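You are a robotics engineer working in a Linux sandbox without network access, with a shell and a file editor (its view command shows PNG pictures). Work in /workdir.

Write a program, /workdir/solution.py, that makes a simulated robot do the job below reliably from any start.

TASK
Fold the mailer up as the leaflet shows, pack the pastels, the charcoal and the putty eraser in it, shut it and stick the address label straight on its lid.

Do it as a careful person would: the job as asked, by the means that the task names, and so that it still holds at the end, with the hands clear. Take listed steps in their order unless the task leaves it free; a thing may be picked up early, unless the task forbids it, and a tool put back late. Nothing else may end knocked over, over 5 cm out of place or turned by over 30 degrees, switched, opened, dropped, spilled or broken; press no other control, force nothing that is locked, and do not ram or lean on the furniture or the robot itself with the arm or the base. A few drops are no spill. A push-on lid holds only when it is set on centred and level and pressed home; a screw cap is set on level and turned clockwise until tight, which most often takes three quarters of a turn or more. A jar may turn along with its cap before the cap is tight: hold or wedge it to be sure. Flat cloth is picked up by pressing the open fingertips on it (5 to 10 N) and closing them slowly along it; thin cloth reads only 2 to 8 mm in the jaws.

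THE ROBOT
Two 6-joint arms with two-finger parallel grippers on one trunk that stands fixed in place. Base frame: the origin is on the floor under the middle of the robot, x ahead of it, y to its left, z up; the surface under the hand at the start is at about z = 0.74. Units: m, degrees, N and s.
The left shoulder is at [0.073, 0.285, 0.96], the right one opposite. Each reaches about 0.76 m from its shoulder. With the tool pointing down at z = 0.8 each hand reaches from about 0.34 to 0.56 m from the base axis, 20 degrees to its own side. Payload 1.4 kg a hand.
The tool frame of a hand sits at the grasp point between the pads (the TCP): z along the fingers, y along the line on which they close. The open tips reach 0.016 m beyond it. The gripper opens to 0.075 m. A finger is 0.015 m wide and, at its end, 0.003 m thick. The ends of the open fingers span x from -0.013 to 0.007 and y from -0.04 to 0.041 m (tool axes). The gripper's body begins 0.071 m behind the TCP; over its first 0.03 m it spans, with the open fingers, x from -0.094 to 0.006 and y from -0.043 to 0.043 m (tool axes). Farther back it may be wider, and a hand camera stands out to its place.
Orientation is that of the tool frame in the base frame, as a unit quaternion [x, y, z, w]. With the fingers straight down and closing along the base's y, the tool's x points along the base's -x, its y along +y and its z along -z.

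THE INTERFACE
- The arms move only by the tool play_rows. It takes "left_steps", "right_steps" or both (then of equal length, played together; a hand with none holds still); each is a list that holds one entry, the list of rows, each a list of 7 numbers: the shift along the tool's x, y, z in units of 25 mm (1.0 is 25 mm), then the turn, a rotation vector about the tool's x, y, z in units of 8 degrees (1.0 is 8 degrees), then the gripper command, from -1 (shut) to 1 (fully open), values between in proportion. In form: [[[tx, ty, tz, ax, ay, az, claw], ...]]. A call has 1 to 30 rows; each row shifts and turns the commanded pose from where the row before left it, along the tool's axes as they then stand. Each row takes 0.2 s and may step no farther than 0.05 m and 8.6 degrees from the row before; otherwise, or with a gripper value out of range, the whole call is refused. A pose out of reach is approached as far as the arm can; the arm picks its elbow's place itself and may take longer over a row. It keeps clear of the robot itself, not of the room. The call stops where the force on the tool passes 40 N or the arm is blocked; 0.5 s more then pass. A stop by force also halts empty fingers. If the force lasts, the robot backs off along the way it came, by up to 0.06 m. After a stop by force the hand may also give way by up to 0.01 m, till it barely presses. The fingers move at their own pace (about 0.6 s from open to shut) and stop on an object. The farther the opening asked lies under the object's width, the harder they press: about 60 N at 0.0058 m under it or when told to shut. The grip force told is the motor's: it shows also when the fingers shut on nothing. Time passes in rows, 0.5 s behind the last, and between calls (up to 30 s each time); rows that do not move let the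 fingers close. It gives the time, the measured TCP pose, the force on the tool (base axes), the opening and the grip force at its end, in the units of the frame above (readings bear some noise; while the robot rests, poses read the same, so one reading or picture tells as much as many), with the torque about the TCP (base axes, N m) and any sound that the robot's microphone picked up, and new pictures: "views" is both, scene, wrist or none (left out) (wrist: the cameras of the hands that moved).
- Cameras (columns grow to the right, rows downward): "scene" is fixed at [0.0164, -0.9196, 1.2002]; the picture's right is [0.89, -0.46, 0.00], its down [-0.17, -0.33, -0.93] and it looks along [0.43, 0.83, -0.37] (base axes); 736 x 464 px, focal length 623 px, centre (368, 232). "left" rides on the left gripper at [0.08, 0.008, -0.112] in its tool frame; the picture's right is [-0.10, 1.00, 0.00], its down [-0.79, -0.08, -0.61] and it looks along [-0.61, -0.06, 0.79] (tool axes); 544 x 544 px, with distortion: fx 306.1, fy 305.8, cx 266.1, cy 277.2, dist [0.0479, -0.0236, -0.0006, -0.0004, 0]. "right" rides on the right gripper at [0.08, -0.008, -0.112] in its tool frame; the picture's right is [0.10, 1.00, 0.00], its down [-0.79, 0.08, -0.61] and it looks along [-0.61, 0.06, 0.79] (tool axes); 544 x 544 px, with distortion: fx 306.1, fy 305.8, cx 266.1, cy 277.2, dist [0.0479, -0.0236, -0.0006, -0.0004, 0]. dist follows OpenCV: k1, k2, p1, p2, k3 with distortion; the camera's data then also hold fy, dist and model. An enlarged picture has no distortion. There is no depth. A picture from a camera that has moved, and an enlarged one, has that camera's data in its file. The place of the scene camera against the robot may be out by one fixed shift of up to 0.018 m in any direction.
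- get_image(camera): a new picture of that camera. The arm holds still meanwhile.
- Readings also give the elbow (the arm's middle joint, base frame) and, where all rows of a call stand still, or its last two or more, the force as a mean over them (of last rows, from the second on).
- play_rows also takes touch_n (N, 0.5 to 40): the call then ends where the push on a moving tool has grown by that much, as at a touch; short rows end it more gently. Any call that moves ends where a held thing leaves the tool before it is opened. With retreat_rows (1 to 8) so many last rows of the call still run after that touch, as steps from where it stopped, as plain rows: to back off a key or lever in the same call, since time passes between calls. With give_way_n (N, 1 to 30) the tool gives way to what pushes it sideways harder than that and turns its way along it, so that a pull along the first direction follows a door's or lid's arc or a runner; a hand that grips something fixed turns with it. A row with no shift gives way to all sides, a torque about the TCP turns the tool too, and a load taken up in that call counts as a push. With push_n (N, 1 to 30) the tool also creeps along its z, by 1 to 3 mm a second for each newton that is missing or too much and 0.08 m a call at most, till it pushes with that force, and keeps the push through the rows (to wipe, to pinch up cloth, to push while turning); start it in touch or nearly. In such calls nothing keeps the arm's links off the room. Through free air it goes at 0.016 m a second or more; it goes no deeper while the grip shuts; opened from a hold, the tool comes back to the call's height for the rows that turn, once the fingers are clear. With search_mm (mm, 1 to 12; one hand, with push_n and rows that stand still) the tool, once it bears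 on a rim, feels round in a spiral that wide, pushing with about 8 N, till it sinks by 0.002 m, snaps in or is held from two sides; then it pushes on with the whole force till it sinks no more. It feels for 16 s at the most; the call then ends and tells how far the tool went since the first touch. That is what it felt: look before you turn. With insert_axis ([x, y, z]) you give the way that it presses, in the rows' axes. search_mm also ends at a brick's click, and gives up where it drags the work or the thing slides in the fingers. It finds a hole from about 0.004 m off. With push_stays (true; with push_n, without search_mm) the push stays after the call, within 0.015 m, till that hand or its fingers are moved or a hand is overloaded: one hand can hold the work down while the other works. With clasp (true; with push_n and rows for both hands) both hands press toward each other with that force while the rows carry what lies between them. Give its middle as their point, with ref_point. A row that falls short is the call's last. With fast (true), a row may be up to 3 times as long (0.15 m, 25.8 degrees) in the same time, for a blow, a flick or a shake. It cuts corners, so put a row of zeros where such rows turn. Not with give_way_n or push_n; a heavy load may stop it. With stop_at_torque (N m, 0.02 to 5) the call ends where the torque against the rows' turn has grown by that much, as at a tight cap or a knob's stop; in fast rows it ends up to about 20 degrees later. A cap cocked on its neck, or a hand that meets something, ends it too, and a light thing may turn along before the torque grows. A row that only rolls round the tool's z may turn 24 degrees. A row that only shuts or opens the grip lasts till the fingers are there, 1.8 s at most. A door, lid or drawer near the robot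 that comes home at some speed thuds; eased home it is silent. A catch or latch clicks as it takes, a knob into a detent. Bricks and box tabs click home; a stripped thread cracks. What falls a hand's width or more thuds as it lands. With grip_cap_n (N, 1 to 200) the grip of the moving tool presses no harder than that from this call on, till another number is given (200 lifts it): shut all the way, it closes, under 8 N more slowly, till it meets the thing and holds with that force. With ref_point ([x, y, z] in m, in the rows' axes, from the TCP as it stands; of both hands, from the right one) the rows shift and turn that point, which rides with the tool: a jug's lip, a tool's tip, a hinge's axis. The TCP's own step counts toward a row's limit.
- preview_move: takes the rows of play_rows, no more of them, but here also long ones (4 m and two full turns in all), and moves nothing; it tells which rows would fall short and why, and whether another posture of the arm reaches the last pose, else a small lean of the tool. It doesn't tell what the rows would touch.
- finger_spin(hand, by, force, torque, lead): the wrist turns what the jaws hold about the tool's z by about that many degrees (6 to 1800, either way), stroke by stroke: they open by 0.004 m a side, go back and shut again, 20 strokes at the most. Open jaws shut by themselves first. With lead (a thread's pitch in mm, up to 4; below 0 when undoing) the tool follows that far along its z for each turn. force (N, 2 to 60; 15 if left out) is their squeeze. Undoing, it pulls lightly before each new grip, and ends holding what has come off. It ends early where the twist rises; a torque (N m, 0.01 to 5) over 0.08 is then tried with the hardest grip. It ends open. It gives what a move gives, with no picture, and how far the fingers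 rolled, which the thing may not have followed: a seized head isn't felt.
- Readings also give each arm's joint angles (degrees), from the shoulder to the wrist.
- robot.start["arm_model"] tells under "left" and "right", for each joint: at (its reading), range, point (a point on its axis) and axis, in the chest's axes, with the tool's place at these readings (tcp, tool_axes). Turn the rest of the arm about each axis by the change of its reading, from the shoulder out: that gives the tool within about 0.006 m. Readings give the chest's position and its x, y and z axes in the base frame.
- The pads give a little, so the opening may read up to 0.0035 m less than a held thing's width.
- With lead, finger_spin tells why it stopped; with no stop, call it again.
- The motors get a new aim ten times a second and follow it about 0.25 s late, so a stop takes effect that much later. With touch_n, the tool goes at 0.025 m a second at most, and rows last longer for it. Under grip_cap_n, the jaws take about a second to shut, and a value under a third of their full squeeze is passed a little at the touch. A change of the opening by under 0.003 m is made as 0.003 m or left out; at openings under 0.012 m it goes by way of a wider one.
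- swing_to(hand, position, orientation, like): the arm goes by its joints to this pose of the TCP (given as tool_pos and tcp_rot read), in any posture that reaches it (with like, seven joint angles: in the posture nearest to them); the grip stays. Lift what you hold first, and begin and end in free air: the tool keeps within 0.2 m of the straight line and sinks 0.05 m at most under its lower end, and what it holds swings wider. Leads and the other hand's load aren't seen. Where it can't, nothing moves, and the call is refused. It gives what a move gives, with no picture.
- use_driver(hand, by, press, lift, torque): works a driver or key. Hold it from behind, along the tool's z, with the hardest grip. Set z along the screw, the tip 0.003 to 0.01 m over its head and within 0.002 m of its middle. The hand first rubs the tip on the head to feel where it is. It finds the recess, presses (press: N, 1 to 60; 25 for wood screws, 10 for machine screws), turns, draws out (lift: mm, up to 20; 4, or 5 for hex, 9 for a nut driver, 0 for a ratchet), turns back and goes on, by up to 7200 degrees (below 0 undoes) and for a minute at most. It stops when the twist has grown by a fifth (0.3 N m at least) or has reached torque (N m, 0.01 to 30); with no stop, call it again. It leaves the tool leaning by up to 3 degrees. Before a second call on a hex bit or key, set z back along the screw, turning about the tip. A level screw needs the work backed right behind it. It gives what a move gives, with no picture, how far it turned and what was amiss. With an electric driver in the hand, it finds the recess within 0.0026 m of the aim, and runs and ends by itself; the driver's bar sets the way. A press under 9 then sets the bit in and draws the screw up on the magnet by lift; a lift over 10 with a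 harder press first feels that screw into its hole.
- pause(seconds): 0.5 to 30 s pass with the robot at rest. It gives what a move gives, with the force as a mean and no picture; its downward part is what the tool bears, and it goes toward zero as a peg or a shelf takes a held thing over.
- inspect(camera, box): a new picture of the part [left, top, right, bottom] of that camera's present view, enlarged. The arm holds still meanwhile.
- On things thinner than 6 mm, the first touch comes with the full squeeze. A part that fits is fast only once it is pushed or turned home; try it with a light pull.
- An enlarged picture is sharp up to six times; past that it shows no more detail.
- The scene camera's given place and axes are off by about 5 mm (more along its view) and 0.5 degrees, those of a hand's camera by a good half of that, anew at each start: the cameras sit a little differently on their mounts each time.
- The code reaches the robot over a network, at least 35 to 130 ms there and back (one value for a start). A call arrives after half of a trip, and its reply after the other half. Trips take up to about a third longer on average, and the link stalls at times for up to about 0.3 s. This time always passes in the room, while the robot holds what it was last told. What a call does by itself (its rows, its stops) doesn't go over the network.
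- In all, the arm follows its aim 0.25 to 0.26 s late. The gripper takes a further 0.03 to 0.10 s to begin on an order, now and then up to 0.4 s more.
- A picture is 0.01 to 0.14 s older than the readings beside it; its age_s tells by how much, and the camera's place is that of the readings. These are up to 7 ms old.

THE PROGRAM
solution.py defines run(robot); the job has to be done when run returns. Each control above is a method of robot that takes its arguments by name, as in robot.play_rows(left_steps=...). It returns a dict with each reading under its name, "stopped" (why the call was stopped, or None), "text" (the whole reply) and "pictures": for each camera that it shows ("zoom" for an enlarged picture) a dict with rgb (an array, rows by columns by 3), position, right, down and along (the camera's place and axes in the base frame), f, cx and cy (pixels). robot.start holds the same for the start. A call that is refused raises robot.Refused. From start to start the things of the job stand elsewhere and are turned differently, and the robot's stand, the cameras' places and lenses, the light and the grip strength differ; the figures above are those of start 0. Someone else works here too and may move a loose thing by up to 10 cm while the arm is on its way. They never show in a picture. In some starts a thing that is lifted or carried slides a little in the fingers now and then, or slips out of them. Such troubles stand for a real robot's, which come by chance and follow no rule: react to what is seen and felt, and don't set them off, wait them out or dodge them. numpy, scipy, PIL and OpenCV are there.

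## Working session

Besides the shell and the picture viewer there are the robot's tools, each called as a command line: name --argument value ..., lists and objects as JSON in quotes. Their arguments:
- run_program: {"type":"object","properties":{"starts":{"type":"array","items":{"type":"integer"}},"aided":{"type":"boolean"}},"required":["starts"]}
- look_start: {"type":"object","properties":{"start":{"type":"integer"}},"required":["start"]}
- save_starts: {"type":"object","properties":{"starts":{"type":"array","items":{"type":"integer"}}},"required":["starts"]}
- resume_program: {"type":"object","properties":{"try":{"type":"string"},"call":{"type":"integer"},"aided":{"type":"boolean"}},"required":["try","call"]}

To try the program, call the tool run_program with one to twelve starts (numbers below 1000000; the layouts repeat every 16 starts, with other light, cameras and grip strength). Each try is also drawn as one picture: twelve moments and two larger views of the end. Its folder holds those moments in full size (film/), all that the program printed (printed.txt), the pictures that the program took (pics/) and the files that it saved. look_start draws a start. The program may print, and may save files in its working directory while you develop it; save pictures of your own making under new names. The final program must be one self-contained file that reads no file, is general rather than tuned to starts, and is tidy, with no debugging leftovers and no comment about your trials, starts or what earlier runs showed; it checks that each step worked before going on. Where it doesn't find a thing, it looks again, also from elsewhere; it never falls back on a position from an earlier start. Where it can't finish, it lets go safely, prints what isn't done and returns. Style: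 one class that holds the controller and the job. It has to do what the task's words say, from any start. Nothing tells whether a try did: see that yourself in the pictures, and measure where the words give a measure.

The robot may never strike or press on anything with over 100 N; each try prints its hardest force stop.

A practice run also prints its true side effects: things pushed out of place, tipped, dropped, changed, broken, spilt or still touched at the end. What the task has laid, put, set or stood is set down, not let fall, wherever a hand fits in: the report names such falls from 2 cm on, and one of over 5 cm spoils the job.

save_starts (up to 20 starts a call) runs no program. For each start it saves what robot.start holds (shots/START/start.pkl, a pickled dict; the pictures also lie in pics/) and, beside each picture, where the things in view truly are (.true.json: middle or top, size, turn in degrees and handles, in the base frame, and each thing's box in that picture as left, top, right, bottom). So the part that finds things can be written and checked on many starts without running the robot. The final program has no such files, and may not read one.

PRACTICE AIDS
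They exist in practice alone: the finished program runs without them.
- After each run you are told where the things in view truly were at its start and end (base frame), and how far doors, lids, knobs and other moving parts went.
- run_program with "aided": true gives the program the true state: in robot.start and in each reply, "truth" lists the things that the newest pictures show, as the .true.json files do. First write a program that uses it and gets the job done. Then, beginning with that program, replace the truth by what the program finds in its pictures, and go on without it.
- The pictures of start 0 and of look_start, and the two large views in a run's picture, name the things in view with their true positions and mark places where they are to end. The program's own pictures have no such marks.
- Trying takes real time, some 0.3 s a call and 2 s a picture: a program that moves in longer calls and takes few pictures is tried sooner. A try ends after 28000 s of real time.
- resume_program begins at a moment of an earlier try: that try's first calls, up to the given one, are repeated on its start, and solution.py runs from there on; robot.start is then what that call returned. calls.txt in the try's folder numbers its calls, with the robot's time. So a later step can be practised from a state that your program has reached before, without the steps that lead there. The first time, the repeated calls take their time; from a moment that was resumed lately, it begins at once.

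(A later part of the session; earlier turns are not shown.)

run_program --starts '[208,209,210,211,212,213,214,215,216,217,218,219]'

```text
start 208: the program ran to its end; ended at 1405 s after 629 calls; force stops 0; side effects: none; picture: runs/144_start208/film.png
truly, at the start (base frame, m): mailer middle [0.307, -0.049, 0.741], turned -68.0 degrees; pastels middle [0.428, -0.384, 0.757], turned -81.0 degrees; mailer inside top [0.311, -0.048, 0.743], turned -68.0 degrees; charcoal middle [0.354, -0.392, 0.756], turned -87.0 degrees; putty eraser middle [0.291, -0.409, 0.756], turned -76.0 degrees; label middle [0.348, 0.33, 0.815], turned -90.0 degrees; mailer right front ear middle [0.266, -0.197, 0.741], turned to -0.0 degrees (shut 90.0, open 0.0); mailer right inner wall middle [0.386, -0.245, 0.741], turned to 0.0 degrees (shut 90.0, open 0.0); mailer right wall top middle [0.371, -0.21, 0.741], turned to 0.0 degrees (shut 90.0, open 0.0); mailer left outer wall middle [0.257, 0.075, 0.741], turned to -0.0 degrees (shut 90.0, open 0.0); mailer right outer wall middle [0.357, -0.174, 0.741], turned to -0.0 degrees (shut 90.0, open 0.0); picking board middle [0.364, -0.391, 0.744], turned -84.0 degrees; mailer left wall top middle [0.243, 0.111, 0.741], turned to 0.0 degrees (shut 90.0, open 0.0); mailer left front ear middle [0.175, 0.029, 0.741], turned to -0.0 degrees (shut 90.0, open 0.0); mailer left back ear middle [0.348, 0.098, 0.741], turned to 0.0 degrees (shut 90.0, open 0.0); mailer front wall middle [0.22, -0.084, 0.741], turned to 0.0 degrees (shut 90.0, open 0.0)
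truly, at the end (base frame, m): mailer middle [0.393, 0.049, 0.741], turned -103.0 degrees; label middle [0.394, 0.048, 0.812], turned -103.0 degrees; label feeder middle [0.374, 0.33, 0.777], turned -90.0 degrees; picking board middle [0.364, -0.39, 0.744], turned -84.0 degrees; mailer left wall top middle [0.414, 0.142, 0.813], turned to 88.1 degrees (shut 90.0, open 0.0); mailer left front ear middle [0.382, 0.149, 0.776], turned to 89.5 degrees (shut 90.0, open 0.0); folded orange t-shirt middle [0.372, 0.535, 0.771], turned -89.0 degrees; mailer left outer wall middle [0.415, 0.145, 0.777], turned to 89.6 degrees (shut 90.0, open 0.0); mailer left lid wing middle [0.414, 0.133, 0.784], turned to 90.5 degrees (shut 90.0, open 0.0); mailer left inner wall middle [0.413, 0.138, 0.778], turned to 91.3 degrees (shut 90.0, open 0.0); folded orange t-shirt middle [0.381, 0.528, 0.75], turned -91.0 degrees; mailer right wall top middle [0.371, -0.044, 0.813], turned to 86.5 degrees (shut 90.0, open 0.0); mailer front wall middle [0.335, 0.062, 0.777], turned to 89.4 degrees (shut 90.0, open 0.0); mailer lid middle [0.393, 0.049, 0.81], turned to 91.5 degrees (shut 90.0, open 0.0); mailer leaflet middle [0.634, -0.384, 0.873], turned -91.0 degrees; mailer right outer wall middle [0.371, -0.047, 0.777], turned to 89.6 degrees (shut 90.0, open 0.0)
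truly, parts that move: mailer right front ear turns from 90 (shut) to 0 (open) degrees: -0 at the start, -52.4 to 147.2 on the way, 89.5 at the end; mailer right inner wall turns from 90 (shut) to 0 (open) degrees: 0 at the start, 0 to 111.8 on the way, 92.9 at the end; mailer right wall top turns from 90 (shut) to 0 (open) degrees: 0 at the start, -0.4 to 98.4 on the way, 86.5 at the end; mailer left outer wall turns from 90 (shut) to 0 (open) degrees: -0 at the start, -0 to 90.3 on the way, 89.6 at the end; mailer right outer wall turns from 90 (shut) to 0 (open) degrees: -0 at the start, -0.1 to 90.2 on the way, 89.6 at the end; mailer left wall top turns from 90 (shut) to 0 (open) degrees: 0 at the start, -0.5 to 99.2 on the way, 88.1 at the end; mailer left front ear turns from 90 (shut) to 0 (open) degrees: -0 at the start, -52.4 to 142.3 on the way, 89.5 at the end; mailer left back ear turns from 90 (shut) to 0 (open) degrees: 0 at the start, -18.7 to 145.6 on the way, 89.5 at the end
Trouble: the camera has lost the putty eraser
The mailer is folded, packed, shut and labelled.

start 209: the program ran to its end; ended at 1330 s after 581 calls; force stops 0; side effects: none; picture: runs/144_start209/film.png
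truly, at the start (base frame, m): mailer middle [0.401, 0.117, 0.741], turned -88.0 degrees; pastels middle [0.435, -0.28, 0.757], turned -111.0 degrees; mailer inside top [0.405, 0.117, 0.743], turned -88.0 degrees; charcoal middle [0.366, -0.25, 0.756], turned -117.0 degrees; putty eraser middle [0.304, -0.233, 0.756], turned -106.0 degrees; label middle [0.348, 0.48, 0.815], turned -90.0 degrees; label feeder middle [0.374, 0.48, 0.777], turned -90.0 degrees; mailer right inner wall middle [0.409, -0.094, 0.741], turned to 0.0 degrees (shut 90.0, open 0.0); mailer right front ear middle [0.313, -0.007, 0.741], turned to -0.0 degrees (shut 90.0, open 0.0); mailer right wall top middle [0.408, -0.055, 0.741], turned to 0.0 degrees (shut 90.0, open 0.0); mailer right outer wall middle [0.406, -0.017, 0.741], turned to -0.0 degrees (shut 90.0, open 0.0); folded orange t-shirt middle [0.372, 0.685, 0.771], turned -89.0 degrees; folded orange t-shirt middle [0.381, 0.678, 0.75], turned -91.0 degrees; picking board middle [0.376, -0.254, 0.744], turned -114.0 degrees; mailer left inner wall middle [0.394, 0.328, 0.741], turned to 0.0 degrees (shut 90.0, open 0.0); mailer right back ear middle [0.499, -0.001, 0.741], turned to 0.0 degrees (shut 90.0, open 0.0)
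truly, at the end (base frame, m): label middle [0.394, 0.036, 0.812], turned -101.0 degrees; label feeder middle [0.374, 0.48, 0.777], turned -90.0 degrees; picking board middle [0.376, -0.254, 0.744], turned -114.0 degrees; mailer left wall top middle [0.411, 0.135, 0.813], turned to 85.1 degrees (shut 90.0, open 0.0); mailer left inner wall middle [0.41, 0.131, 0.778], turned to 94.3 degrees (shut 90.0, open 0.0); mailer right wall top middle [0.369, -0.051, 0.813], turned to 89.0 degrees (shut 90.0, open 0.0); mailer front wall middle [0.332, 0.055, 0.777], turned to 89.4 degrees (shut 90.0, open 0.0); mailer lid middle [0.39, 0.042, 0.81], turned to 91.4 degrees (shut 90.0, open 0.0); mailer right outer wall middle [0.369, -0.054, 0.777], turned to 89.6 degrees (shut 90.0, open 0.0); mailer leaflet middle [0.629, -0.235, 0.873], turned -90.0 degrees; mailer right lid wing middle [0.373, -0.043, 0.784], turned to 90.4 degrees (shut 90.0, open 0.0); mailer back wall middle [0.447, 0.029, 0.777], turned to 90.9 degrees (shut 90.0, open 0.0); folded orange t-shirt middle [0.372, 0.685, 0.771], turned -89.0 degrees; folded orange t-shirt middle [0.381, 0.678, 0.75], turned -91.0 degrees
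truly, parts that move: mailer right inner wall turns from 90 (shut) to 0 (open) degrees: 0 at the start, 0 to 110.9 on the way, 90.4 at the end; mailer right front ear turns from 90 (shut) to 0 (open) degrees: -0 at the start, -51.4 to 137.4 on the way, 89.5 at the end; mailer right wall top turns from 90 (shut) to 0 (open) degrees: 0 at the start, -0.2 to 99.2 on the way, 89 at the end; mailer right outer wall turns from 90 (shut) to 0 (open) degrees: -0 at the start, -0 to 90.3 on the way, 89.6 at the end; mailer left inner wall turns from 90 (shut) to 0 (open) degrees: 0 at the start, 0 to 111.4 on the way, 94.3 at the end; mailer right back ear turns from 90 (shut) to 0 (open) degrees: 0 at the start, -19.2 to 146.9 on the way, 89.5 at the end; mailer left wall top turns from 90 (shut) to 0 (open) degrees: 0 at the start, -0.5 to 98.8 on the way, 85.1 at the end; mailer left front ear turns from 90 (shut) to 0 (open) degrees: -0 at the start, -51.4 to 150.2 on the way, 89.5 at the end
The mailer is folded, packed, shut and labelled.

start 210: the program ran to its end; ended at 1338 s after 581 calls; force stops 0; side effects: none; picture: runs/144_start210/film.png
truly, at the start (base frame, m): mailer middle [0.336, -0.048, 0.741], turned -62.0 degrees; pastels middle [0.386, -0.415, 0.757], turned -84.0 degrees; mailer inside top [0.34, -0.046, 0.743], turned -62.0 degrees; charcoal middle [0.311, -0.418, 0.756], turned -90.0 degrees; putty eraser middle [0.248, -0.431, 0.756], turned -79.0 degrees; label middle [0.348, 0.28, 0.815], turned -90.0 degrees; mailer front wall middle [0.253, -0.093, 0.741], turned to 0.0 degrees (shut 90.0, open 0.0); mailer right front ear middle [0.312, -0.199, 0.741], turned to -0.0 degrees (shut 90.0, open 0.0); mailer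 left front ear middle [0.197, 0.015, 0.741], turned to -0.0 degrees (shut 90.0, open 0.0); mailer left outer wall middle [0.273, 0.07, 0.741], turned to -0.0 degrees (shut 90.0, open 0.0); mailer left wall top middle [0.254, 0.104, 0.741], turned to 0.0 degrees (shut 90.0, open 0.0); picking board middle [0.321, -0.418, 0.744], turned -87.0 degrees; mailer right wall top middle [0.418, -0.2, 0.741], turned to 0.0 degrees (shut 90.0, open 0.0); mailer right inner wall middle [0.436, -0.234, 0.741], turned to 0.0 degrees (shut 90.0, open 0.0); mailer right outer wall middle [0.4, -0.166, 0.741], turned to -0.0 degrees (shut 90.0, open 0.0); mailer back wall middle [0.42, -0.003, 0.741], turned to -0.0 degrees (shut 90.0, open 0.0)
truly, at the end (base frame, m): mailer middle [0.379, 0.046, 0.741], turned -101.0 degrees; label middle [0.377, 0.034, 0.812], turned -102.0 degrees; label feeder middle [0.374, 0.28, 0.777], turned -90.0 degrees; picking board middle [0.321, -0.418, 0.744], turned -87.0 degrees; folded orange t-shirt middle [0.372, 0.485, 0.771], turned -89.0 degrees; mailer left wall top middle [0.397, 0.14, 0.813], turned to 86.1 degrees (shut 90.0, open 0.0); folded orange t-shirt middle [0.381, 0.478, 0.75], turned -91.0 degrees; mailer left front ear middle [0.365, 0.146, 0.776], turned to 89.5 degrees (shut 90.0, open 0.0); mailer left outer wall middle [0.397, 0.143, 0.777], turned to 89.6 degrees (shut 90.0, open 0.0); mailer left lid wing middle [0.397, 0.131, 0.784], turned to 90.2 degrees (shut 90.0, open 0.0); mailer left inner wall middle [0.396, 0.136, 0.778], turned to 93.3 degrees (shut 90.0, open 0.0); mailer right wall top middle [0.36, -0.047, 0.813], turned to 87.0 degrees (shut 90.0, open 0.0); mailer lid middle [0.379, 0.046, 0.81], turned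 to 91.5 degrees (shut 90.0, open 0.0); mailer front wall middle [0.32, 0.058, 0.777], turned to 89.4 degrees (shut 90.0, open 0.0); mailer right outer wall middle [0.36, -0.051, 0.777], turned to 89.6 degrees (shut 90.0, open 0.0); mailer leaflet middle [0.629, -0.435, 0.873], turned -90.0 degrees
truly, parts that move: mailer front wall turns from 90 (shut) to 0 (open) degrees: 0 at the start, 0 to 153.5 on the way, 89.4 at the end; mailer right front ear turns from 90 (shut) to 0 (open) degrees: -0 at the start, -53.4 to 152.3 on the way, 89.5 at the end; mailer left front ear turns from 90 (shut) to 0 (open) degrees: -0 at the start, -53.4 to 139.1 on the way, 89.5 at the end; mailer left outer wall turns from 90 (shut) to 0 (open) degrees: -0 at the start, -0 to 90.3 on the way, 89.6 at the end; mailer left wall top turns from 90 (shut) to 0 (open) degrees: 0 at the start, -0.8 to 99.3 on the way, 86.1 at the end; mailer right wall top turns from 90 (shut) to 0 (open) degrees: 0 at the start, 0 to 98.4 on the way, 87 at the end; mailer right inner wall turns from 90 (shut) to 0 (open) degrees: 0 at the start, 0 to 109.2 on the way, 92.4 at the end; mailer right outer wall turns from 90 (shut) to 0 (open) degrees: -0 at the start, -0.8 to 90.2 on the way, 89.6 at the end
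The mailer is folded, packed, shut and labelled.

start 211: the program ran to its end; ended at 1366 s after 595 calls; force stops 0; side effects: none; picture: runs/144_start211/film.png
truly, at the start (base frame, m): mailer middle [0.345, 0.098, 0.741], turned -106.0 degrees; pastels middle [0.501, -0.347, 0.757], turned -96.0 degrees; mailer inside top [0.349, 0.097, 0.743], turned -106.0 degrees; charcoal middle [0.427, -0.336, 0.756], turned -102.0 degrees; putty eraser middle [0.362, -0.336, 0.756], turned -91.0 degrees; label middle [0.398, 0.43, 0.815], turned -90.0 degrees; mailer front wall middle [0.255, 0.124, 0.741], turned to 0.0 degrees (shut 90.0, open 0.0); mailer back wall middle [0.436, 0.071, 0.741], turned to -0.0 degrees (shut 90.0, open 0.0); mailer left front ear middle [0.29, 0.24, 0.741], turned to -0.0 degrees (shut 90.0, open 0.0); mailer left outer wall middle [0.383, 0.226, 0.741], turned to -0.0 degrees (shut 90.0, open 0.0); mailer right front ear middle [0.222, 0.007, 0.741], turned to -0.0 degrees (shut 90.0, open 0.0); mailer right outer wall middle [0.308, -0.031, 0.741], turned to -0.0 degrees (shut 90.0, open 0.0); mailer left back ear middle [0.469, 0.188, 0.741], turned to 0.0 degrees (shut 90.0, open 0.0); mailer left wall top middle [0.394, 0.264, 0.741], turned to 0.0 degrees (shut 90.0, open 0.0); mailer right back ear middle [0.401, -0.045, 0.741], turned to 0.0 degrees (shut 90.0, open 0.0); mailer right wall top middle [0.297, -0.068, 0.741], turned to 0.0 degrees (shut 90.0, open 0.0)
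truly, at the end (base frame, m): label middle [0.38, 0.036, 0.813], turned -102.0 degrees; label feeder middle [0.424, 0.43, 0.777], turned -90.0 degrees; picking board middle [0.437, -0.337, 0.744], turned -99.0 degrees; mailer left wall top middle [0.404, 0.134, 0.813], turned to 84.6 degrees (shut 90.0, open 0.0); mailer left inner wall middle [0.403, 0.13, 0.778], turned to 94.8 degrees (shut 90.0, open 0.0); mailer right wall top middle [0.363, -0.052, 0.813], turned to 88.4 degrees (shut 90.0, open 0.0); mailer front wall middle [0.326, 0.053, 0.777], turned to 89.4 degrees (shut 90.0, open 0.0); mailer lid middle [0.384, 0.041, 0.81], turned to 91.4 degrees (shut 90.0, open 0.0); mailer right outer wall middle [0.363, -0.056, 0.777], turned to 89.6 degrees (shut 90.0, open 0.0); mailer right lid wing middle [0.367, -0.044, 0.784], turned to 90.9 degrees (shut 90.0, open 0.0); folded orange t-shirt middle [0.422, 0.635, 0.771], turned -89.0 degrees; folded orange t-shirt middle [0.431, 0.628, 0.75], turned -91.0 degrees; mailer back wall middle [0.441, 0.028, 0.777], turned to 90.9 degrees (shut 90.0, open 0.0); mailer leaflet middle [0.695, -0.281, 0.873], turned -92.0 degrees
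truly, parts that move: mailer front wall turns from 90 (shut) to 0 (open) degrees: 0 at the start, 0 to 153.3 on the way, 89.4 at the end; mailer back wall turns from 90 (shut) to 0 (open) degrees: -0 at the start, -0 to 144.6 on the way, 90.9 at the end; mailer left front ear turns from 90 (shut) to 0 (open) degrees: -0 at the start, -52.5 to 151.4 on the way, 89.5 at the end; mailer left outer wall turns from 90 (shut) to 0 (open) degrees: -0 at the start, -0.6 to 90.3 on the way, 89.6 at the end; mailer right front ear turns from 90 (shut) to 0 (open) degrees: -0 at the start, -52.5 to 137.7 on the way, 89.5 at the end; mailer right outer wall turns from 90 (shut) to 0 (open) degrees: -0 at the start, -0 to 90.3 on the way, 89.6 at the end; mailer left back ear turns from 90 (shut) to 0 (open) degrees: 0 at the start, -8.1 to 142.5 on the way, 89.5 at the end; mailer left wall top turns from 90 (shut) to 0 (open) degrees: 0 at the start, -0.1 to 98.9 on the way, 84.6 at the end
The mailer is folded, packed, shut and labelled.

start 212: the program ran to its end; ended at 1397 s after 611 calls; force stops 0; side effects: none; picture: runs/144_start212/film.png
truly, at the start (base frame, m): mailer middle [0.277, 0.12, 0.741], turned -95.0 degrees; pastels middle [0.418, -0.348, 0.757], turned -107.0 degrees; mailer inside top [0.281, 0.12, 0.743], turned -95.0 degrees; charcoal middle [0.347, -0.323, 0.756], turned -113.0 degrees; putty eraser middle [0.283, -0.311, 0.756], turned -102.0 degrees; label middle [0.348, 0.43, 0.815], turned -90.0 degrees; mailer back wall middle [0.371, 0.111, 0.741], turned to -0.0 degrees (shut 90.0, open 0.0); mailer right back ear middle [0.359, -0.009, 0.741], turned to 0.0 degrees (shut 90.0, open 0.0); mailer left back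 ear middle [0.381, 0.232, 0.741], turned to 0.0 degrees (shut 90.0, open 0.0); mailer front wall middle [0.183, 0.129, 0.741], turned to -0.0 degrees (shut 90.0, open 0.0); mailer right outer wall middle [0.265, -0.013, 0.741], turned to -0.0 degrees (shut 90.0, open 0.0); mailer left outer wall middle [0.29, 0.254, 0.741], turned to -0.0 degrees (shut 90.0, open 0.0); mailer lid middle [0.464, 0.103, 0.741], turned to -0.0 degrees (shut 90.0, open 0.0); mailer right wall top middle [0.261, -0.052, 0.741], turned to 0.0 degrees (shut 90.0, open 0.0); mailer left wall top middle [0.293, 0.292, 0.741], turned to 0.0 degrees (shut 90.0, open 0.0); mailer right front ear middle [0.173, 0.008, 0.741], turned to -0.0 degrees (shut 90.0, open 0.0)
truly, at the end (base frame, m): label middle [0.402, 0.044, 0.812], turned -104.0 degrees; label feeder middle [0.374, 0.43, 0.777], turned -90.0 degrees; picking board middle [0.357, -0.326, 0.744], turned -110.0 degrees; mailer left wall top middle [0.424, 0.143, 0.813], turned to 85.0 degrees (shut 90.0, open 0.0); mailer left inner wall middle [0.423, 0.139, 0.778], turned to 94.4 degrees (shut 90.0, open 0.0); mailer front wall middle [0.343, 0.065, 0.777], turned to 89.4 degrees (shut 90.0, open 0.0); mailer lid middle [0.401, 0.051, 0.81], turned to 91.4 degrees (shut 90.0, open 0.0); mailer right wall top middle [0.378, -0.042, 0.813], turned to 89.5 degrees (shut 90.0, open 0.0); mailer leaflet middle [0.629, -0.285, 0.873], turned -90.0 degrees; mailer right outer wall middle [0.377, -0.045, 0.777], turned to 89.6 degrees (shut 90.0, open 0.0); folded orange t-shirt middle [0.372, 0.635, 0.771], turned -89.0 degrees; mailer right lid wing middle [0.381, -0.034, 0.784], turned to 89.2 degrees (shut 90.0, open 0.0); folded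 orange t-shirt middle [0.381, 0.628, 0.75], turned -91.0 degrees; mailer back wall middle [0.457, 0.037, 0.777], turned to 90.9 degrees (shut 90.0, open 0.0)
truly, parts that move: mailer back wall turns from 90 (shut) to 0 (open) degrees: -0 at the start, -0 to 145.8 on the way, 90.9 at the end; mailer right back ear turns from 90 (shut) to 0 (open) degrees: 0 at the start, -22.6 to 147.4 on the way, 89.5 at the end; mailer left back ear turns from 90 (shut) to 0 (open) degrees: 0 at the start, -10.1 to 142 on the way, 89.5 at the end; mailer front wall turns from 90 (shut) to 0 (open) degrees: -0 at the start, -0 to 155.5 on the way, 89.4 at the end; mailer right outer wall turns from 90 (shut) to 0 (open) degrees: -0 at the start, -0 to 90.3 on the way, 89.6 at the end; mailer left outer wall turns from 90 (shut) to 0 (open) degrees: -0 at the start, -0.3 to 90.2 on the way, 89.6 at the end; mailer lid turns from 90 (shut) to 0 (open) degrees: -0 at the start, -42.4 to 91.5 on the way, 91.4 at the end; mailer right wall top turns from 90 (shut) to 0 (open) degrees: 0 at the start, -0.1 to 99.4 on the way, 89.5 at the end
The mailer is folded, packed, shut and labelled.

start 213: the program ran to its end; ended at 1410 s after 615 calls; force stops 0; side effects: none; picture: runs/144_start213/film.png
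truly, at the start (base frame, m): mailer middle [0.252, 0.032, 0.741], turned -72.0 degrees; pastels middle [0.391, -0.285, 0.757], turned -67.0 degrees; mailer inside top [0.256, 0.033, 0.743], turned -72.0 degrees; charcoal middle [0.32, -0.311, 0.756], turned -73.0 degrees; putty eraser middle [0.263, -0.342, 0.756], turned -62.0 degrees; label middle [0.298, 0.38, 0.815], turned -90.0 degrees; label feeder middle [0.324, 0.38, 0.777], turned -90.0 degrees; mailer right inner wall middle [0.318, -0.168, 0.741], turned to 0.0 degrees (shut 90.0, open 0.0); picking board middle [0.329, -0.307, 0.744], turned -70.0 degrees; mailer right wall top middle [0.306, -0.132, 0.741], turned to 0.0 degrees (shut 90.0, open 0.0); mailer right outer wall middle [0.294, -0.095, 0.741], turned to -0.0 degrees (shut 90.0, open 0.0); folded orange t-shirt middle [0.322, 0.585, 0.771], turned -89.0 degrees; folded orange t-shirt middle [0.331, 0.578, 0.75], turned -91.0 degrees; mailer right front ear middle [0.202, -0.112, 0.741], turned to -0.0 degrees (shut 90.0, open 0.0); mailer right back ear middle [0.378, -0.054, 0.741], turned to 0.0 degrees (shut 90.0, open 0.0); mailer left inner wall middle [0.185, 0.232, 0.741], turned to 0.0 degrees (shut 90.0, open 0.0)
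truly, at the end (base frame, m): mailer middle [0.385, 0.05, 0.741], turned -102.0 degrees; label middle [0.384, 0.041, 0.812], turned -102.0 degrees; label feeder middle [0.324, 0.38, 0.777], turned -90.0 degrees; picking board middle [0.337, -0.326, 0.744], turned -78.0 degrees; mailer left wall top middle [0.405, 0.143, 0.813], turned to 85.9 degrees (shut 90.0, open 0.0); mailer left front ear middle [0.373, 0.15, 0.776], turned to 89.5 degrees (shut 90.0, open 0.0); mailer left outer wall middle [0.406, 0.146, 0.777], turned to 89.6 degrees (shut 90.0, open 0.0); mailer left inner wall middle [0.404, 0.139, 0.778], turned to 93.5 degrees (shut 90.0, open 0.0); mailer left lid wing middle [0.405, 0.134, 0.784], turned to 91.3 degrees (shut 90.0, open 0.0); mailer leaflet middle [0.589, -0.331, 0.873], turned -92.0 degrees; folded orange t-shirt middle [0.322, 0.585, 0.771], turned -89.0 degrees; folded orange t-shirt middle [0.332, 0.578, 0.75], turned -91.0 degrees; mailer right wall top middle [0.364, -0.043, 0.813], turned to 89.5 degrees (shut 90.0, open 0.0); mailer front wall middle [0.327, 0.062, 0.777], turned to 89.4 degrees (shut 90.0, open 0.0); mailer lid middle [0.385, 0.05, 0.81], turned to 91.5 degrees (shut 90.0, open 0.0); mailer right outer wall middle [0.364, -0.047, 0.777], turned to 89.6 degrees (shut 90.0, open 0.0)
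truly, parts that move: mailer right inner wall turns from 90 (shut) to 0 (open) degrees: 0 at the start, -0.1 to 110.6 on the way, 89.9 at the end; mailer right wall top turns from 90 (shut) to 0 (open) degrees: 0 at the start, 0 to 99.1 on the way, 89.5 at the end; mailer right outer wall turns from 90 (shut) to 0 (open) degrees: -0 at the start, -0 to 90.2 on the way, 89.6 at the end; mailer right front ear turns from 90 (shut) to 0 (open) degrees: -0 at the start, -54.5 to 145.7 on the way, 89.5 at the end; mailer right back ear turns from 90 (shut) to 0 (open) degrees: 0 at the start, -27.1 to 144 on the way, 89.5 at the end; mailer left inner wall turns from 90 (shut) to 0 (open) degrees: 0 at the start, 0 to 112.3 on the way, 93.5 at the end; mailer left lid wing turns from 90 (shut) to 0 (open) degrees: 0 at the start, -1.5 to 152.8 on the way, 91.3 at the end; mailer left back ear turns from 90 (shut) to 0 (open) degrees: 0 at the start, -12.9 to 139.3 on the way, 89.5 at the end
The mailer is folded, packed, shut and labelled.

start 214: the program ran to its end; ended at 1376 s after 585 calls; force stops 0; side effects: none; picture: runs/144_start214/film.png
truly, at the start (base frame, m): mailer middle [0.304, 0.042, 0.741], turned -73.0 degrees; pastels middle [0.426, -0.358, 0.757], turned -91.0 degrees; mailer inside top [0.308, 0.043, 0.743], turned -73.0 degrees; charcoal middle [0.351, -0.353, 0.756], turned -97.0 degrees; putty eraser middle [0.286, -0.359, 0.756], turned -86.0 degrees; label middle [0.348, 0.43, 0.815], turned -90.0 degrees; mailer front wall middle [0.214, 0.014, 0.741], turned to 0.0 degrees (shut 90.0, open 0.0); mailer back wall middle [0.394, 0.07, 0.741], turned to -0.0 degrees (shut 90.0, open 0.0); mailer left front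 ear middle [0.179, 0.13, 0.741], turned to -0.0 degrees (shut 90.0, open 0.0); mailer left outer wall middle [0.264, 0.17, 0.741], turned to -0.0 degrees (shut 90.0, open 0.0); mailer right front ear middle [0.251, -0.102, 0.741], turned to -0.0 degrees (shut 90.0, open 0.0); mailer right outer wall middle [0.344, -0.086, 0.741], turned to -0.0 degrees (shut 90.0, open 0.0); mailer left back ear middle [0.357, 0.186, 0.741], turned to 0.0 degrees (shut 90.0, open 0.0); mailer left wall top middle [0.252, 0.207, 0.741], turned to 0.0 degrees (shut 90.0, open 0.0); mailer right back ear middle [0.429, -0.046, 0.741], turned to 0.0 degrees (shut 90.0, open 0.0); mailer right wall top middle [0.356, -0.123, 0.741], turned to 0.0 degrees (shut 90.0, open 0.0)
truly, at the end (base frame, m): label middle [0.392, 0.045, 0.812], turned -104.0 degrees; label feeder middle [0.374, 0.43, 0.777], turned -90.0 degrees; picking board middle [0.361, -0.354, 0.744], turned -94.0 degrees; mailer left wall top middle [0.413, 0.139, 0.813], turned to 87.3 degrees (shut 90.0, open 0.0); mailer left outer wall middle [0.414, 0.142, 0.777], turned to 89.6 degrees (shut 90.0, open 0.0); mailer right wall top middle [0.368, -0.046, 0.813], turned to 90.0 degrees (shut 90.0, open 0.0); mailer front wall middle [0.333, 0.06, 0.777], turned to 89.4 degrees (shut 90.0, open 0.0); mailer lid middle [0.391, 0.046, 0.81], turned to 91.4 degrees (shut 90.0, open 0.0); mailer leaflet middle [0.629, -0.285, 0.873], turned -90.0 degrees; mailer right outer wall middle [0.367, -0.049, 0.777], turned to 89.6 degrees (shut 90.0, open 0.0); mailer right inner wall middle [0.368, -0.042, 0.778], turned to 89.4 degrees (shut 90.0, open 0.0); mailer right lid wing middle [0.371, -0.038, 0.784], turned to 91.1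 degrees (shut 90.0, open 0.0); folded orange t-shirt middle [0.372, 0.635, 0.771], turned -89.0 degrees; folded orange t-shirt middle [0.381, 0.628, 0.75], turned -91.0 degrees; mailer back wall middle [0.447, 0.032, 0.777], turned to 90.9 degrees (shut 90.0, open 0.0)
truly, parts that move: mailer front wall turns from 90 (shut) to 0 (open) degrees: 0 at the start, 0 to 154.3 on the way, 89.4 at the end; mailer back wall turns from 90 (shut) to 0 (open) degrees: -0 at the start, -0 to 144.7 on the way, 90.9 at the end; mailer left front ear turns from 90 (shut) to 0 (open) degrees: -0 at the start, -55.9 to 147.9 on the way, 89.5 at the end; mailer left outer wall turns from 90 (shut) to 0 (open) degrees: -0 at the start, -0.1 to 90.2 on the way, 89.6 at the end; mailer right front ear turns from 90 (shut) to 0 (open) degrees: -0 at the start, -55.9 to 135.8 on the way, 89.5 at the end; mailer right outer wall turns from 90 (shut) to 0 (open) degrees: -0 at the start, -0.1 to 90.3 on the way, 89.6 at the end; mailer left back ear turns from 90 (shut) to 0 (open) degrees: 0 at the start, -8.3 to 146.6 on the way, 89.5 at the end; mailer left wall top turns from 90 (shut) to 0 (open) degrees: 0 at the start, -0.4 to 98.9 on the way, 87.3 at the end
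The mailer is folded, packed, shut and labelled.

start 215: the program ran to its end; ended at 1357 s after 611 calls; force stops 0; side effects: none; picture: runs/144_start215/film.png
truly, at the start (base frame, m): mailer middle [0.454, -0.063, 0.741], turned -57.0 degrees; pastels middle [0.541, -0.469, 0.757], turned -108.0 degrees; mailer inside top [0.458, -0.061, 0.743], turned -57.0 degrees; charcoal middle [0.471, -0.442, 0.756], turned -114.0 degrees; putty eraser middle [0.408, -0.429, 0.756], turned -103.0 degrees; label middle [0.448, 0.33, 0.815], turned -90.0 degrees; label feeder middle [0.474, 0.33, 0.777], turned -90.0 degrees; folded orange t-shirt middle [0.472, 0.535, 0.771], turned -89.0 degrees; folded orange t-shirt middle [0.481, 0.528, 0.75], turned -91.0 degrees; mailer left inner wall middle [0.34, 0.115, 0.741], turned to 0.0 degrees (shut 90.0, open 0.0); mailer left wall top middle [0.361, 0.083, 0.741], turned to 0.0 degrees (shut 90.0, open 0.0); picking board middle [0.48, -0.446, 0.744], turned -111.0 degrees; mailer left back ear middle [0.467, 0.09, 0.741], turned to 0.0 degrees (shut 90.0, open 0.0); mailer left outer wall middle [0.382, 0.05, 0.741], turned to -0.0 degrees (shut 90.0, open 0.0); mailer left lid wing middle [0.551, 0.134, 0.741], turned to 0.0 degrees (shut 90.0, open 0.0); mailer left front ear middle [0.31, -0.011, 0.741], turned to -0.0 degrees (shut 90.0, open 0.0)
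truly, at the end (base frame, m): label middle [0.384, 0.041, 0.812], turned -102.0 degrees; label feeder middle [0.474, 0.33, 0.777], turned -90.0 degrees; mailer left wall top middle [0.406, 0.144, 0.813], turned to 89.1 degrees (shut 90.0, open 0.0); mailer left inner wall middle [0.405, 0.14, 0.778], turned to 90.3 degrees (shut 90.0, open 0.0); picking board middle [0.48, -0.446, 0.744], turned -111.0 degrees; folded orange t-shirt middle [0.472, 0.535, 0.771], turned -89.0 degrees; mailer front wall middle [0.328, 0.063, 0.777], turned to 89.4 degrees (shut 90.0, open 0.0); mailer lid middle [0.387, 0.051, 0.81], turned to 91.5 degrees (shut 90.0, open 0.0); folded orange t-shirt middle [0.481, 0.528, 0.75], turned -91.0 degrees; mailer right wall top middle [0.367, -0.042, 0.813], turned to 86.6 degrees (shut 90.0, open 0.0); mailer right outer wall middle [0.366, -0.045, 0.777], turned to 89.6 degrees (shut 90.0, open 0.0); mailer right lid wing middle [0.37, -0.034, 0.784], turned to 91.1 degrees (shut 90.0, open 0.0); mailer back wall middle [0.444, 0.039, 0.777], turned to 90.8 degrees (shut 90.0, open 0.0); mailer leaflet middle [0.729, -0.385, 0.873], turned -90.0 degrees
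truly, parts that move: mailer left inner wall turns from 90 (shut) to 0 (open) degrees: 0 at the start, 0 to 107 on the way, 90.3 at the end; mailer left wall top turns from 90 (shut) to 0 (open) degrees: 0 at the start, -0.3 to 99.1 on the way, 89.1 at the end; mailer left back ear turns from 90 (shut) to 0 (open) degrees: 0 at the start, -18.4 to 145.9 on the way, 89.5 at the end; mailer left outer wall turns from 90 (shut) to 0 (open) degrees: -0 at the start, -0.1 to 90.3 on the way, 89.6 at the end; mailer left lid wing turns from 90 (shut) to 0 (open) degrees: 0 at the start, -0.7 to 151.7 on the way, 90.3 at the end; mailer left front ear turns from 90 (shut) to 0 (open) degrees: -0 at the start, -50.7 to 140.5 on the way, 89.5 at the end; mailer right front ear turns from 90 (shut) to 0 (open) degrees: -0 at the start, -50.7 to 143.1 on the way, 89.5 at the end; mailer front wall turns from 90 (shut) to 0 (open) degrees: 0 at the start, 0 to 152.7 on the way, 89.4 at the end
The mailer is folded, packed, shut and labelled.

start 216: the program ran to its end; ended at 1491 s after 670 calls; force stops 2, the hardest at 40 N; side effects: none; picture: runs/144_start216/film.png
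truly, at the start (base frame, m): mailer middle [0.415, 0.09, 0.741], turned -90.0 degrees; pastels middle [0.46, -0.344, 0.757], turned -123.0 degrees; mailer inside top [0.419, 0.09, 0.743], turned -90.0 degrees; charcoal middle [0.399, -0.3, 0.756], turned -129.0 degrees; putty eraser middle [0.341, -0.271, 0.756], turned -118.0 degrees; label middle [0.398, 0.43, 0.815], turned -90.0 degrees; mailer front wall middle [0.321, 0.09, 0.741], turned to 0.0 degrees (shut 90.0, open 0.0); mailer left front ear middle [0.322, 0.212, 0.741], turned to -0.0 degrees (shut 90.0, open 0.0); mailer right inner wall middle [0.416, -0.121, 0.741], turned to 0.0 degrees (shut 90.0, open 0.0); picking board middle [0.407, -0.306, 0.744], turned -126.0 degrees; mailer right wall top middle [0.416, -0.083, 0.741], turned to 0.0 degrees (shut 90.0, open 0.0); mailer left outer wall middle [0.415, 0.224, 0.741], turned to -0.0 degrees (shut 90.0, open 0.0); mailer right front ear middle [0.323, -0.031, 0.741], turned to -0.0 degrees (shut 90.0, open 0.0); mailer right outer wall middle [0.416, -0.044, 0.741], turned to -0.0 degrees (shut 90.0, open 0.0); mailer left wall top middle [0.415, 0.263, 0.741], turned to 0.0 degrees (shut 90.0, open 0.0); mailer left inner wall middle [0.415, 0.301, 0.741], turned to 0.0 degrees (shut 90.0, open 0.0)
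truly, at the end (base frame, m): label middle [0.373, 0.036, 0.812], turned -104.0 degrees; label feeder middle [0.424, 0.43, 0.777], turned -90.0 degrees; picking board middle [0.407, -0.306, 0.744], turned -126.0 degrees; mailer left wall top middle [0.397, 0.14, 0.813], turned to 86.2 degrees (shut 90.0, open 0.0); mailer left inner wall middle [0.396, 0.136, 0.778], turned to 93.2 degrees (shut 90.0, open 0.0); mailer right wall top middle [0.355, -0.045, 0.813], turned to 87.1 degrees (shut 90.0, open 0.0); mailer lid middle [0.376, 0.047, 0.81], turned to 91.5 degrees (shut 90.0, open 0.0); mailer front wall middle [0.318, 0.061, 0.777], turned to 89.3 degrees (shut 90.0, open 0.0); mailer right outer wall middle [0.354, -0.049, 0.777], turned to 89.6 degrees (shut 90.0, open 0.0); mailer right lid wing middle [0.358, -0.038, 0.784], turned to 89.9 degrees (shut 90.0, open 0.0); folded orange t-shirt middle [0.422, 0.635, 0.771], turned -89.0 degrees; folded orange t-shirt middle [0.431, 0.628, 0.75], turned -91.0 degrees; mailer back wall middle [0.433, 0.034, 0.777], turned to 90.8 degrees (shut 90.0, open 0.0); mailer leaflet middle [0.679, -0.285, 0.873], turned -90.0 degrees
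truly, parts that move: mailer front wall turns from 90 (shut) to 0 (open) degrees: 0 at the start, 0 to 151.3 on the way, 89.3 at the end; mailer left front ear turns from 90 (shut) to 0 (open) degrees: -0 at the start, -45.5 to 148.3 on the way, 89.5 at the end; mailer right inner wall turns from 90 (shut) to 0 (open) degrees: 0 at the start, 0 to 108.8 on the way, 92.4 at the end; mailer right wall top turns from 90 (shut) to 0 (open) degrees: 0 at the start, -0.2 to 99.2 on the way, 87.1 at the end; mailer left outer wall turns from 90 (shut) to 0 (open) degrees: -0 at the start, -0.5 to 90.3 on the way, 89.6 at the end; mailer right front ear turns from 90 (shut) to 0 (open) degrees: -0 at the start, -45.5 to 138.6 on the way, 89.5 at the end; mailer right outer wall turns from 90 (shut) to 0 (open) degrees: -0 at the start, -0.1 to 90.3 on the way, 89.6 at the end; mailer left wall top turns from 90 (shut) to 0 (open) degrees: 0 at the start, -0.1 to 99.1 on the way, 86.2 at the end
Trouble: stopped in row 1 (left hand): the force on the tool passed its limit at 40 N (the readings are from after the stop); the commanded pose is now the measured one
Trouble: stopped in row 3 (left hand): the force on the tool passed its limit at 40 N (the readings are from after the stop); the commanded pose is now the measured one
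Trouble: the fingers don't hold the charcoal
Trouble: the fingers don't hold the charcoal
The mailer is folded, packed, shut and labelled.

start 217: the program ran to its end; ended at 1413 s after 628 calls; force stops 0; side effects: none; picture: runs/144_start217/film.png
truly, at the start (base frame, m): mailer middle [0.294, 0.007, 0.741], turned -96.0 degrees; pastels middle [0.463, -0.331, 0.757], turned -86.0 degrees; mailer inside top [0.298, 0.006, 0.743], turned -96.0 degrees; charcoal middle [0.388, -0.332, 0.756], turned -92.0 degrees; putty eraser middle [0.325, -0.344, 0.756], turned -81.0 degrees; label middle [0.348, 0.38, 0.815], turned -90.0 degrees; mailer right inner wall middle [0.272, -0.203, 0.741], turned to 0.0 degrees (shut 90.0, open 0.0); mailer left outer wall middle [0.307, 0.14, 0.741], turned to -0.0 degrees (shut 90.0, open 0.0); mailer left back ear middle [0.398, 0.118, 0.741], turned to 0.0 degrees (shut 90.0, open 0.0); mailer right wall top middle [0.276, -0.165, 0.741], turned to 0.0 degrees (shut 90.0, open 0.0); mailer left wall top middle [0.311, 0.179, 0.741], turned to 0.0 degrees (shut 90.0, open 0.0); mailer back wall middle [0.388, -0.003, 0.741], turned to -0.0 degrees (shut 90.0, open 0.0); mailer right outer wall middle [0.28, -0.127, 0.741], turned to -0.0 degrees (shut 90.0, open 0.0); picking board middle [0.398, -0.332, 0.744], turned -89.0 degrees; mailer right back ear middle [0.374, -0.123, 0.741], turned to 0.0 degrees (shut 90.0, open 0.0); mailer left front ear middle [0.213, 0.137, 0.741], turned to -0.0 degrees (shut 90.0, open 0.0)
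truly, at the end (base frame, m): label middle [0.396, 0.037, 0.812], turned -101.0 degrees; label feeder middle [0.374, 0.38, 0.777], turned -90.0 degrees; picking board middle [0.397, -0.332, 0.744], turned -89.0 degrees; mailer left wall top middle [0.414, 0.139, 0.813], turned to 87.8 degrees (shut 90.0, open 0.0); mailer left outer wall middle [0.415, 0.142, 0.777], turned to 89.6 degrees (shut 90.0, open 0.0); mailer left inner wall middle [0.413, 0.135, 0.778], turned to 91.6 degrees (shut 90.0, open 0.0); folded orange t-shirt middle [0.372, 0.585, 0.771], turned -89.0 degrees; mailer right wall top middle [0.376, -0.047, 0.813], turned to 89.7 degrees (shut 90.0, open 0.0); folded orange t-shirt middle [0.381, 0.578, 0.75], turned -91.0 degrees; mailer front wall middle [0.337, 0.058, 0.777], turned to 89.4 degrees (shut 90.0, open 0.0); mailer lid middle [0.395, 0.046, 0.81], turned to 91.4 degrees (shut 90.0, open 0.0); mailer leaflet middle [0.635, -0.341, 0.873], turned -91.0 degrees; mailer right outer wall middle [0.375, -0.051, 0.777], turned to 89.6 degrees (shut 90.0, open 0.0); mailer right lid wing middle [0.379, -0.04, 0.784], turned to 90.5 degrees (shut 90.0, open 0.0); mailer back wall middle [0.452, 0.034, 0.777], turned to 90.9 degrees (shut 90.0, open 0.0)
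truly, parts that move: mailer right inner wall turns from 90 (shut) to 0 (open) degrees: 0 at the start, 0 to 104 on the way, 89.7 at the end; mailer left outer wall turns from 90 (shut) to 0 (open) degrees: -0 at the start, -0.4 to 90.3 on the way, 89.6 at the end; mailer left back ear turns from 90 (shut) to 0 (open) degrees: 0 at the start, -13.5 to 140.8 on the way, 89.5 at the end; mailer right wall top turns from 90 (shut) to 0 (open) degrees: 0 at the start, -0.7 to 99.2 on the way, 89.7 at the end; mailer left wall top turns from 90 (shut) to 0 (open) degrees: 0 at the start, 0 to 98.8 on the way, 87.8 at the end; mailer back wall turns from 90 (shut) to 0 (open) degrees: -0 at the start, -0 to 147.9 on the way, 90.9 at the end; mailer right outer wall turns from 90 (shut) to 0 (open) degrees: -0 at the start, -0 to 90.3 on the way, 89.6 at the end; mailer right back ear turns from 90 (shut) to 0 (open) degrees: 0 at the start, -27.8 to 149.7 on the way, 89.5 at the end
Trouble: the fingers don't hold the pastels
The mailer is folded, packed, shut and labelled.

start 218: the program ran to its end; ended at 1436 s after 642 calls; force stops 1, the hardest at 40 N; side effects: none; picture: runs/144_start218/film.png
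truly, at the start (base frame, m): mailer middle [0.3, 0.011, 0.741], turned -95.0 degrees; pastels middle [0.39, -0.435, 0.757], turned -91.0 degrees; mailer inside top [0.304, 0.011, 0.743], turned -95.0 degrees; charcoal middle [0.315, -0.43, 0.756], turned -97.0 degrees; putty eraser middle [0.251, -0.436, 0.756], turned -86.0 degrees; label middle [0.298, 0.33, 0.815], turned -90.0 degrees; mailer front wall middle [0.206, 0.019, 0.741], turned to 0.0 degrees (shut 90.0, open 0.0); mailer right inner wall middle [0.283, -0.199, 0.741], turned to 0.0 degrees (shut 90.0, open 0.0); mailer right outer wall middle [0.289, -0.123, 0.741], turned to -0.0 degrees (shut 90.0, open 0.0); mailer right front ear middle [0.197, -0.102, 0.741], turned to -0.0 degrees (shut 90.0, open 0.0); mailer right wall top middle [0.286, -0.161, 0.741], turned to 0.0 degrees (shut 90.0, open 0.0); mailer back wall middle [0.394, 0.003, 0.741], turned to -0.0 degrees (shut 90.0, open 0.0); mailer right back ear middle [0.383, -0.118, 0.741], turned to 0.0 degrees (shut 90.0, open 0.0); picking board middle [0.325, -0.431, 0.744], turned -94.0 degrees; mailer left front ear middle [0.217, 0.14, 0.741], turned to -0.0 degrees (shut 90.0, open 0.0); mailer left outer wall middle [0.311, 0.145, 0.741], turned to -0.0 degrees (shut 90.0, open 0.0)
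truly, at the end (base frame, m): mailer middle [0.388, 0.044, 0.741], turned -102.0 degrees; label middle [0.39, 0.038, 0.812], turned -102.0 degrees; label feeder middle [0.324, 0.33, 0.777], turned -90.0 degrees; picking board middle [0.325, -0.431, 0.744], turned -94.0 degrees; mailer left wall top middle [0.408, 0.137, 0.813], turned to 87.8 degrees (shut 90.0, open 0.0); folded orange t-shirt middle [0.322, 0.535, 0.771], turned -89.0 degrees; mailer left front ear middle [0.375, 0.144, 0.776], turned to 89.5 degrees (shut 90.0, open 0.0); mailer left outer wall middle [0.408, 0.14, 0.777], turned to 89.6 degrees (shut 90.0, open 0.0); folded orange t-shirt middle [0.331, 0.528, 0.75], turned -91.0 degrees; mailer left lid wing middle [0.407, 0.129, 0.784], turned to 89.6 degrees (shut 90.0, open 0.0); mailer left inner wall middle [0.407, 0.133, 0.778], turned to 91.6 degrees (shut 90.0, open 0.0); mailer leaflet middle [0.588, -0.383, 0.873], turned -92.0 degrees; mailer right wall top middle [0.368, -0.049, 0.813], turned to 89.0 degrees (shut 90.0, open 0.0); mailer front wall middle [0.33, 0.056, 0.777], turned to 89.4 degrees (shut 90.0, open 0.0); mailer lid middle [0.389, 0.044, 0.81], turned to 91.4 degrees (shut 90.0, open 0.0); mailer right outer wall middle [0.368, -0.052, 0.777], turned to 89.6 degrees (shut 90.0, open 0.0)
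truly, parts that move: mailer front wall turns from 90 (shut) to 0 (open) degrees: 0 at the start, 0 to 154.7 on the way, 89.4 at the end; mailer right inner wall turns from 90 (shut) to 0 (open) degrees: 0 at the start, 0 to 110.9 on the way, 90.4 at the end; mailer right outer wall turns from 90 (shut) to 0 (open) degrees: -0 at the start, -0 to 90.3 on the way, 89.6 at the end; mailer right front ear turns from 90 (shut) to 0 (open) degrees: -0 at the start, -57.3 to 146 on the way, 89.5 at the end; mailer right wall top turns from 90 (shut) to 0 (open) degrees: 0 at the start, -0.1 to 98.9 on the way, 89 at the end; mailer back wall turns from 90 (shut) to 0 (open) degrees: -0 at the start, -0 to 147.8 on the way, 90.9 at the end; mailer right back ear turns from 90 (shut) to 0 (open) degrees: 0 at the start, -27.8 to 149.5 on the way, 89.5 at the end; mailer left front ear turns from 90 (shut) to 0 (open) degrees: -0 at the start, -57.3 to 140.9 on the way, 89.5 at the end
Trouble: stopped in row 1 (left hand): the force on the tool passed its limit at 40 N (the readings are from after the stop); the commanded pose is now the measured one
Trouble: stopped in row 3 (right hand): the arm was blocked; the commanded pose is now the measured one
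The mailer is folded, packed, shut and labelled.

start 219: the program ran to its end; ended at 1353 s after 597 calls; force stops 0; side effects: none; picture: runs/144_start219/film.png
truly, at the start (base frame, m): mailer middle [0.353, 0.055, 0.741], turned -94.0 degrees; pastels middle [0.438, -0.364, 0.757], turned -88.0 degrees; mailer inside top [0.357, 0.055, 0.743], turned -94.0 degrees; charcoal middle [0.363, -0.362, 0.756], turned -94.0 degrees; putty eraser middle [0.299, -0.371, 0.756], turned -83.0 degrees; label middle [0.398, 0.38, 0.815], turned -90.0 degrees; mailer front wall middle [0.259, 0.062, 0.741], turned to -0.0 degrees (shut 90.0, open 0.0); mailer right front ear middle [0.252, -0.06, 0.741], turned to -0.0 degrees (shut 90.0, open 0.0); mailer right inner wall middle [0.339, -0.155, 0.741], turned to 0.0 degrees (shut 90.0, open 0.0); mailer right wall top middle [0.342, -0.117, 0.741], turned to 0.0 degrees (shut 90.0, open 0.0); mailer right outer wall middle [0.344, -0.078, 0.741], turned to -0.0 degrees (shut 90.0, open 0.0); picking board middle [0.373, -0.362, 0.744], turned -91.0 degrees; mailer left front ear middle [0.268, 0.183, 0.741], turned to 0.0 degrees (shut 90.0, open 0.0); mailer back wall middle [0.447, 0.049, 0.741], turned to 0.0 degrees (shut 90.0, open 0.0); mailer right back ear middle [0.438, -0.072, 0.741], turned to 0.0 degrees (shut 90.0, open 0.0); mailer left outer wall middle [0.362, 0.189, 0.741], turned to 0.0 degrees (shut 90.0, open 0.0)
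truly, at the end (base frame, m): label middle [0.384, 0.04, 0.812], turned -103.0 degrees; label feeder middle [0.424, 0.38, 0.777], turned -90.0 degrees; picking board middle [0.373, -0.362, 0.744], turned -91.0 degrees; mailer left wall top middle [0.405, 0.142, 0.813], turned to 88.3 degrees (shut 90.0, open 0.0); mailer left inner wall middle [0.404, 0.138, 0.778], turned to 91.1 degrees (shut 90.0, open 0.0); folded orange t-shirt middle [0.422, 0.585, 0.771], turned -89.0 degrees; mailer lid middle [0.385, 0.049, 0.81], turned to 91.5 degrees (shut 90.0, open 0.0); mailer right wall top middle [0.364, -0.044, 0.813], turned to 88.8 degrees (shut 90.0, open 0.0); mailer front wall middle [0.326, 0.062, 0.777], turned to 89.4 degrees (shut 90.0, open 0.0); folded orange t-shirt middle [0.431, 0.578, 0.75], turned -91.0 degrees; mailer right outer wall middle [0.363, -0.047, 0.777], turned to 89.6 degrees (shut 90.0, open 0.0); mailer right lid wing middle [0.367, -0.037, 0.784], turned to 89.2 degrees (shut 90.0, open 0.0); mailer back wall middle [0.441, 0.037, 0.777], turned to 90.8 degrees (shut 90.0, open 0.0); mailer leaflet middle [0.679, -0.335, 0.873], turned -90.0 degrees
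truly, parts that move: mailer front wall turns from 90 (shut) to 0 (open) degrees: -0 at the start, -0 to 152.9 on the way, 89.4 at the end; mailer right front ear turns from 90 (shut) to 0 (open) degrees: -0 at the start, -51.1 to 143.6 on the way, 89.5 at the end; mailer right inner wall turns from 90 (shut) to 0 (open) degrees: 0 at the start, 0 to 109.6 on the way, 90.6 at the end; mailer right wall top turns from 90 (shut) to 0 (open) degrees: 0 at the start, 0 to 99.2 on the way, 88.8 at the end; mailer right outer wall turns from 90 (shut) to 0 (open) degrees: -0 at the start, -0 to 90.3 on the way, 89.6 at the end; mailer left front ear turns from 90 (shut) to 0 (open) degrees: 0 at the start, -51.1 to 146.5 on the way, 89.5 at the end; mailer back wall turns from 90 (shut) to 0 (open) degrees: 0 at the start, 0 to 145.9 on the way, 90.8 at the end; mailer right back ear turns from 90 (shut) to 0 (open) degrees: 0 at the start, -23 to 147.3 on the way, 89.5 at the end
The mailer is folded, packed, shut and labelled.
```

```bash
cd /workdir && cmp solution.py bak/final_144.py && echo same; cat dev/ends.py; python3 dev/ends.py 144; ls runs/144_start208 runs/144_start208/film; ls runs/144_start208/pics | wc -l
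```

```text
same
"montage of the last hand picture of each start of a run"
import sys,glob,cv2,numpy as np
ims=[]
for d in sorted(glob.glob(f'/workdir/runs/{sys.argv[1]}_*')):
    f=sorted(glob.glob(d+'/pics/*_right.png'))[-1]
    im=cv2.resize(cv2.imread(f)[0:330,110:440],(260,260),interpolation=cv2.INTER_AREA)
    cv2.putText(im,d.split('start')[-1],(4,16),0,0.55,(0,255,255),2); ims.append(im)
while len(ims)%4: ims.append(0*ims[0])
cv2.imwrite('/workdir/v/ends.png',np.vstack([np.hstack(ims[i:i+4]) for i in range(0,len(ims),4)]))
runs/144_start208:
calls.txt
film
film.png
pics
printed.txt
solution.py

runs/144_start208/film:
00_0s.png
01_49s.png
02_91s.png
03_140s.png
04_211s.png
05_327s.png
06_410s.png
07_598s.png
08_825s.png
09_1019s.png
10_1251s.png
11_1405s.png
162
```

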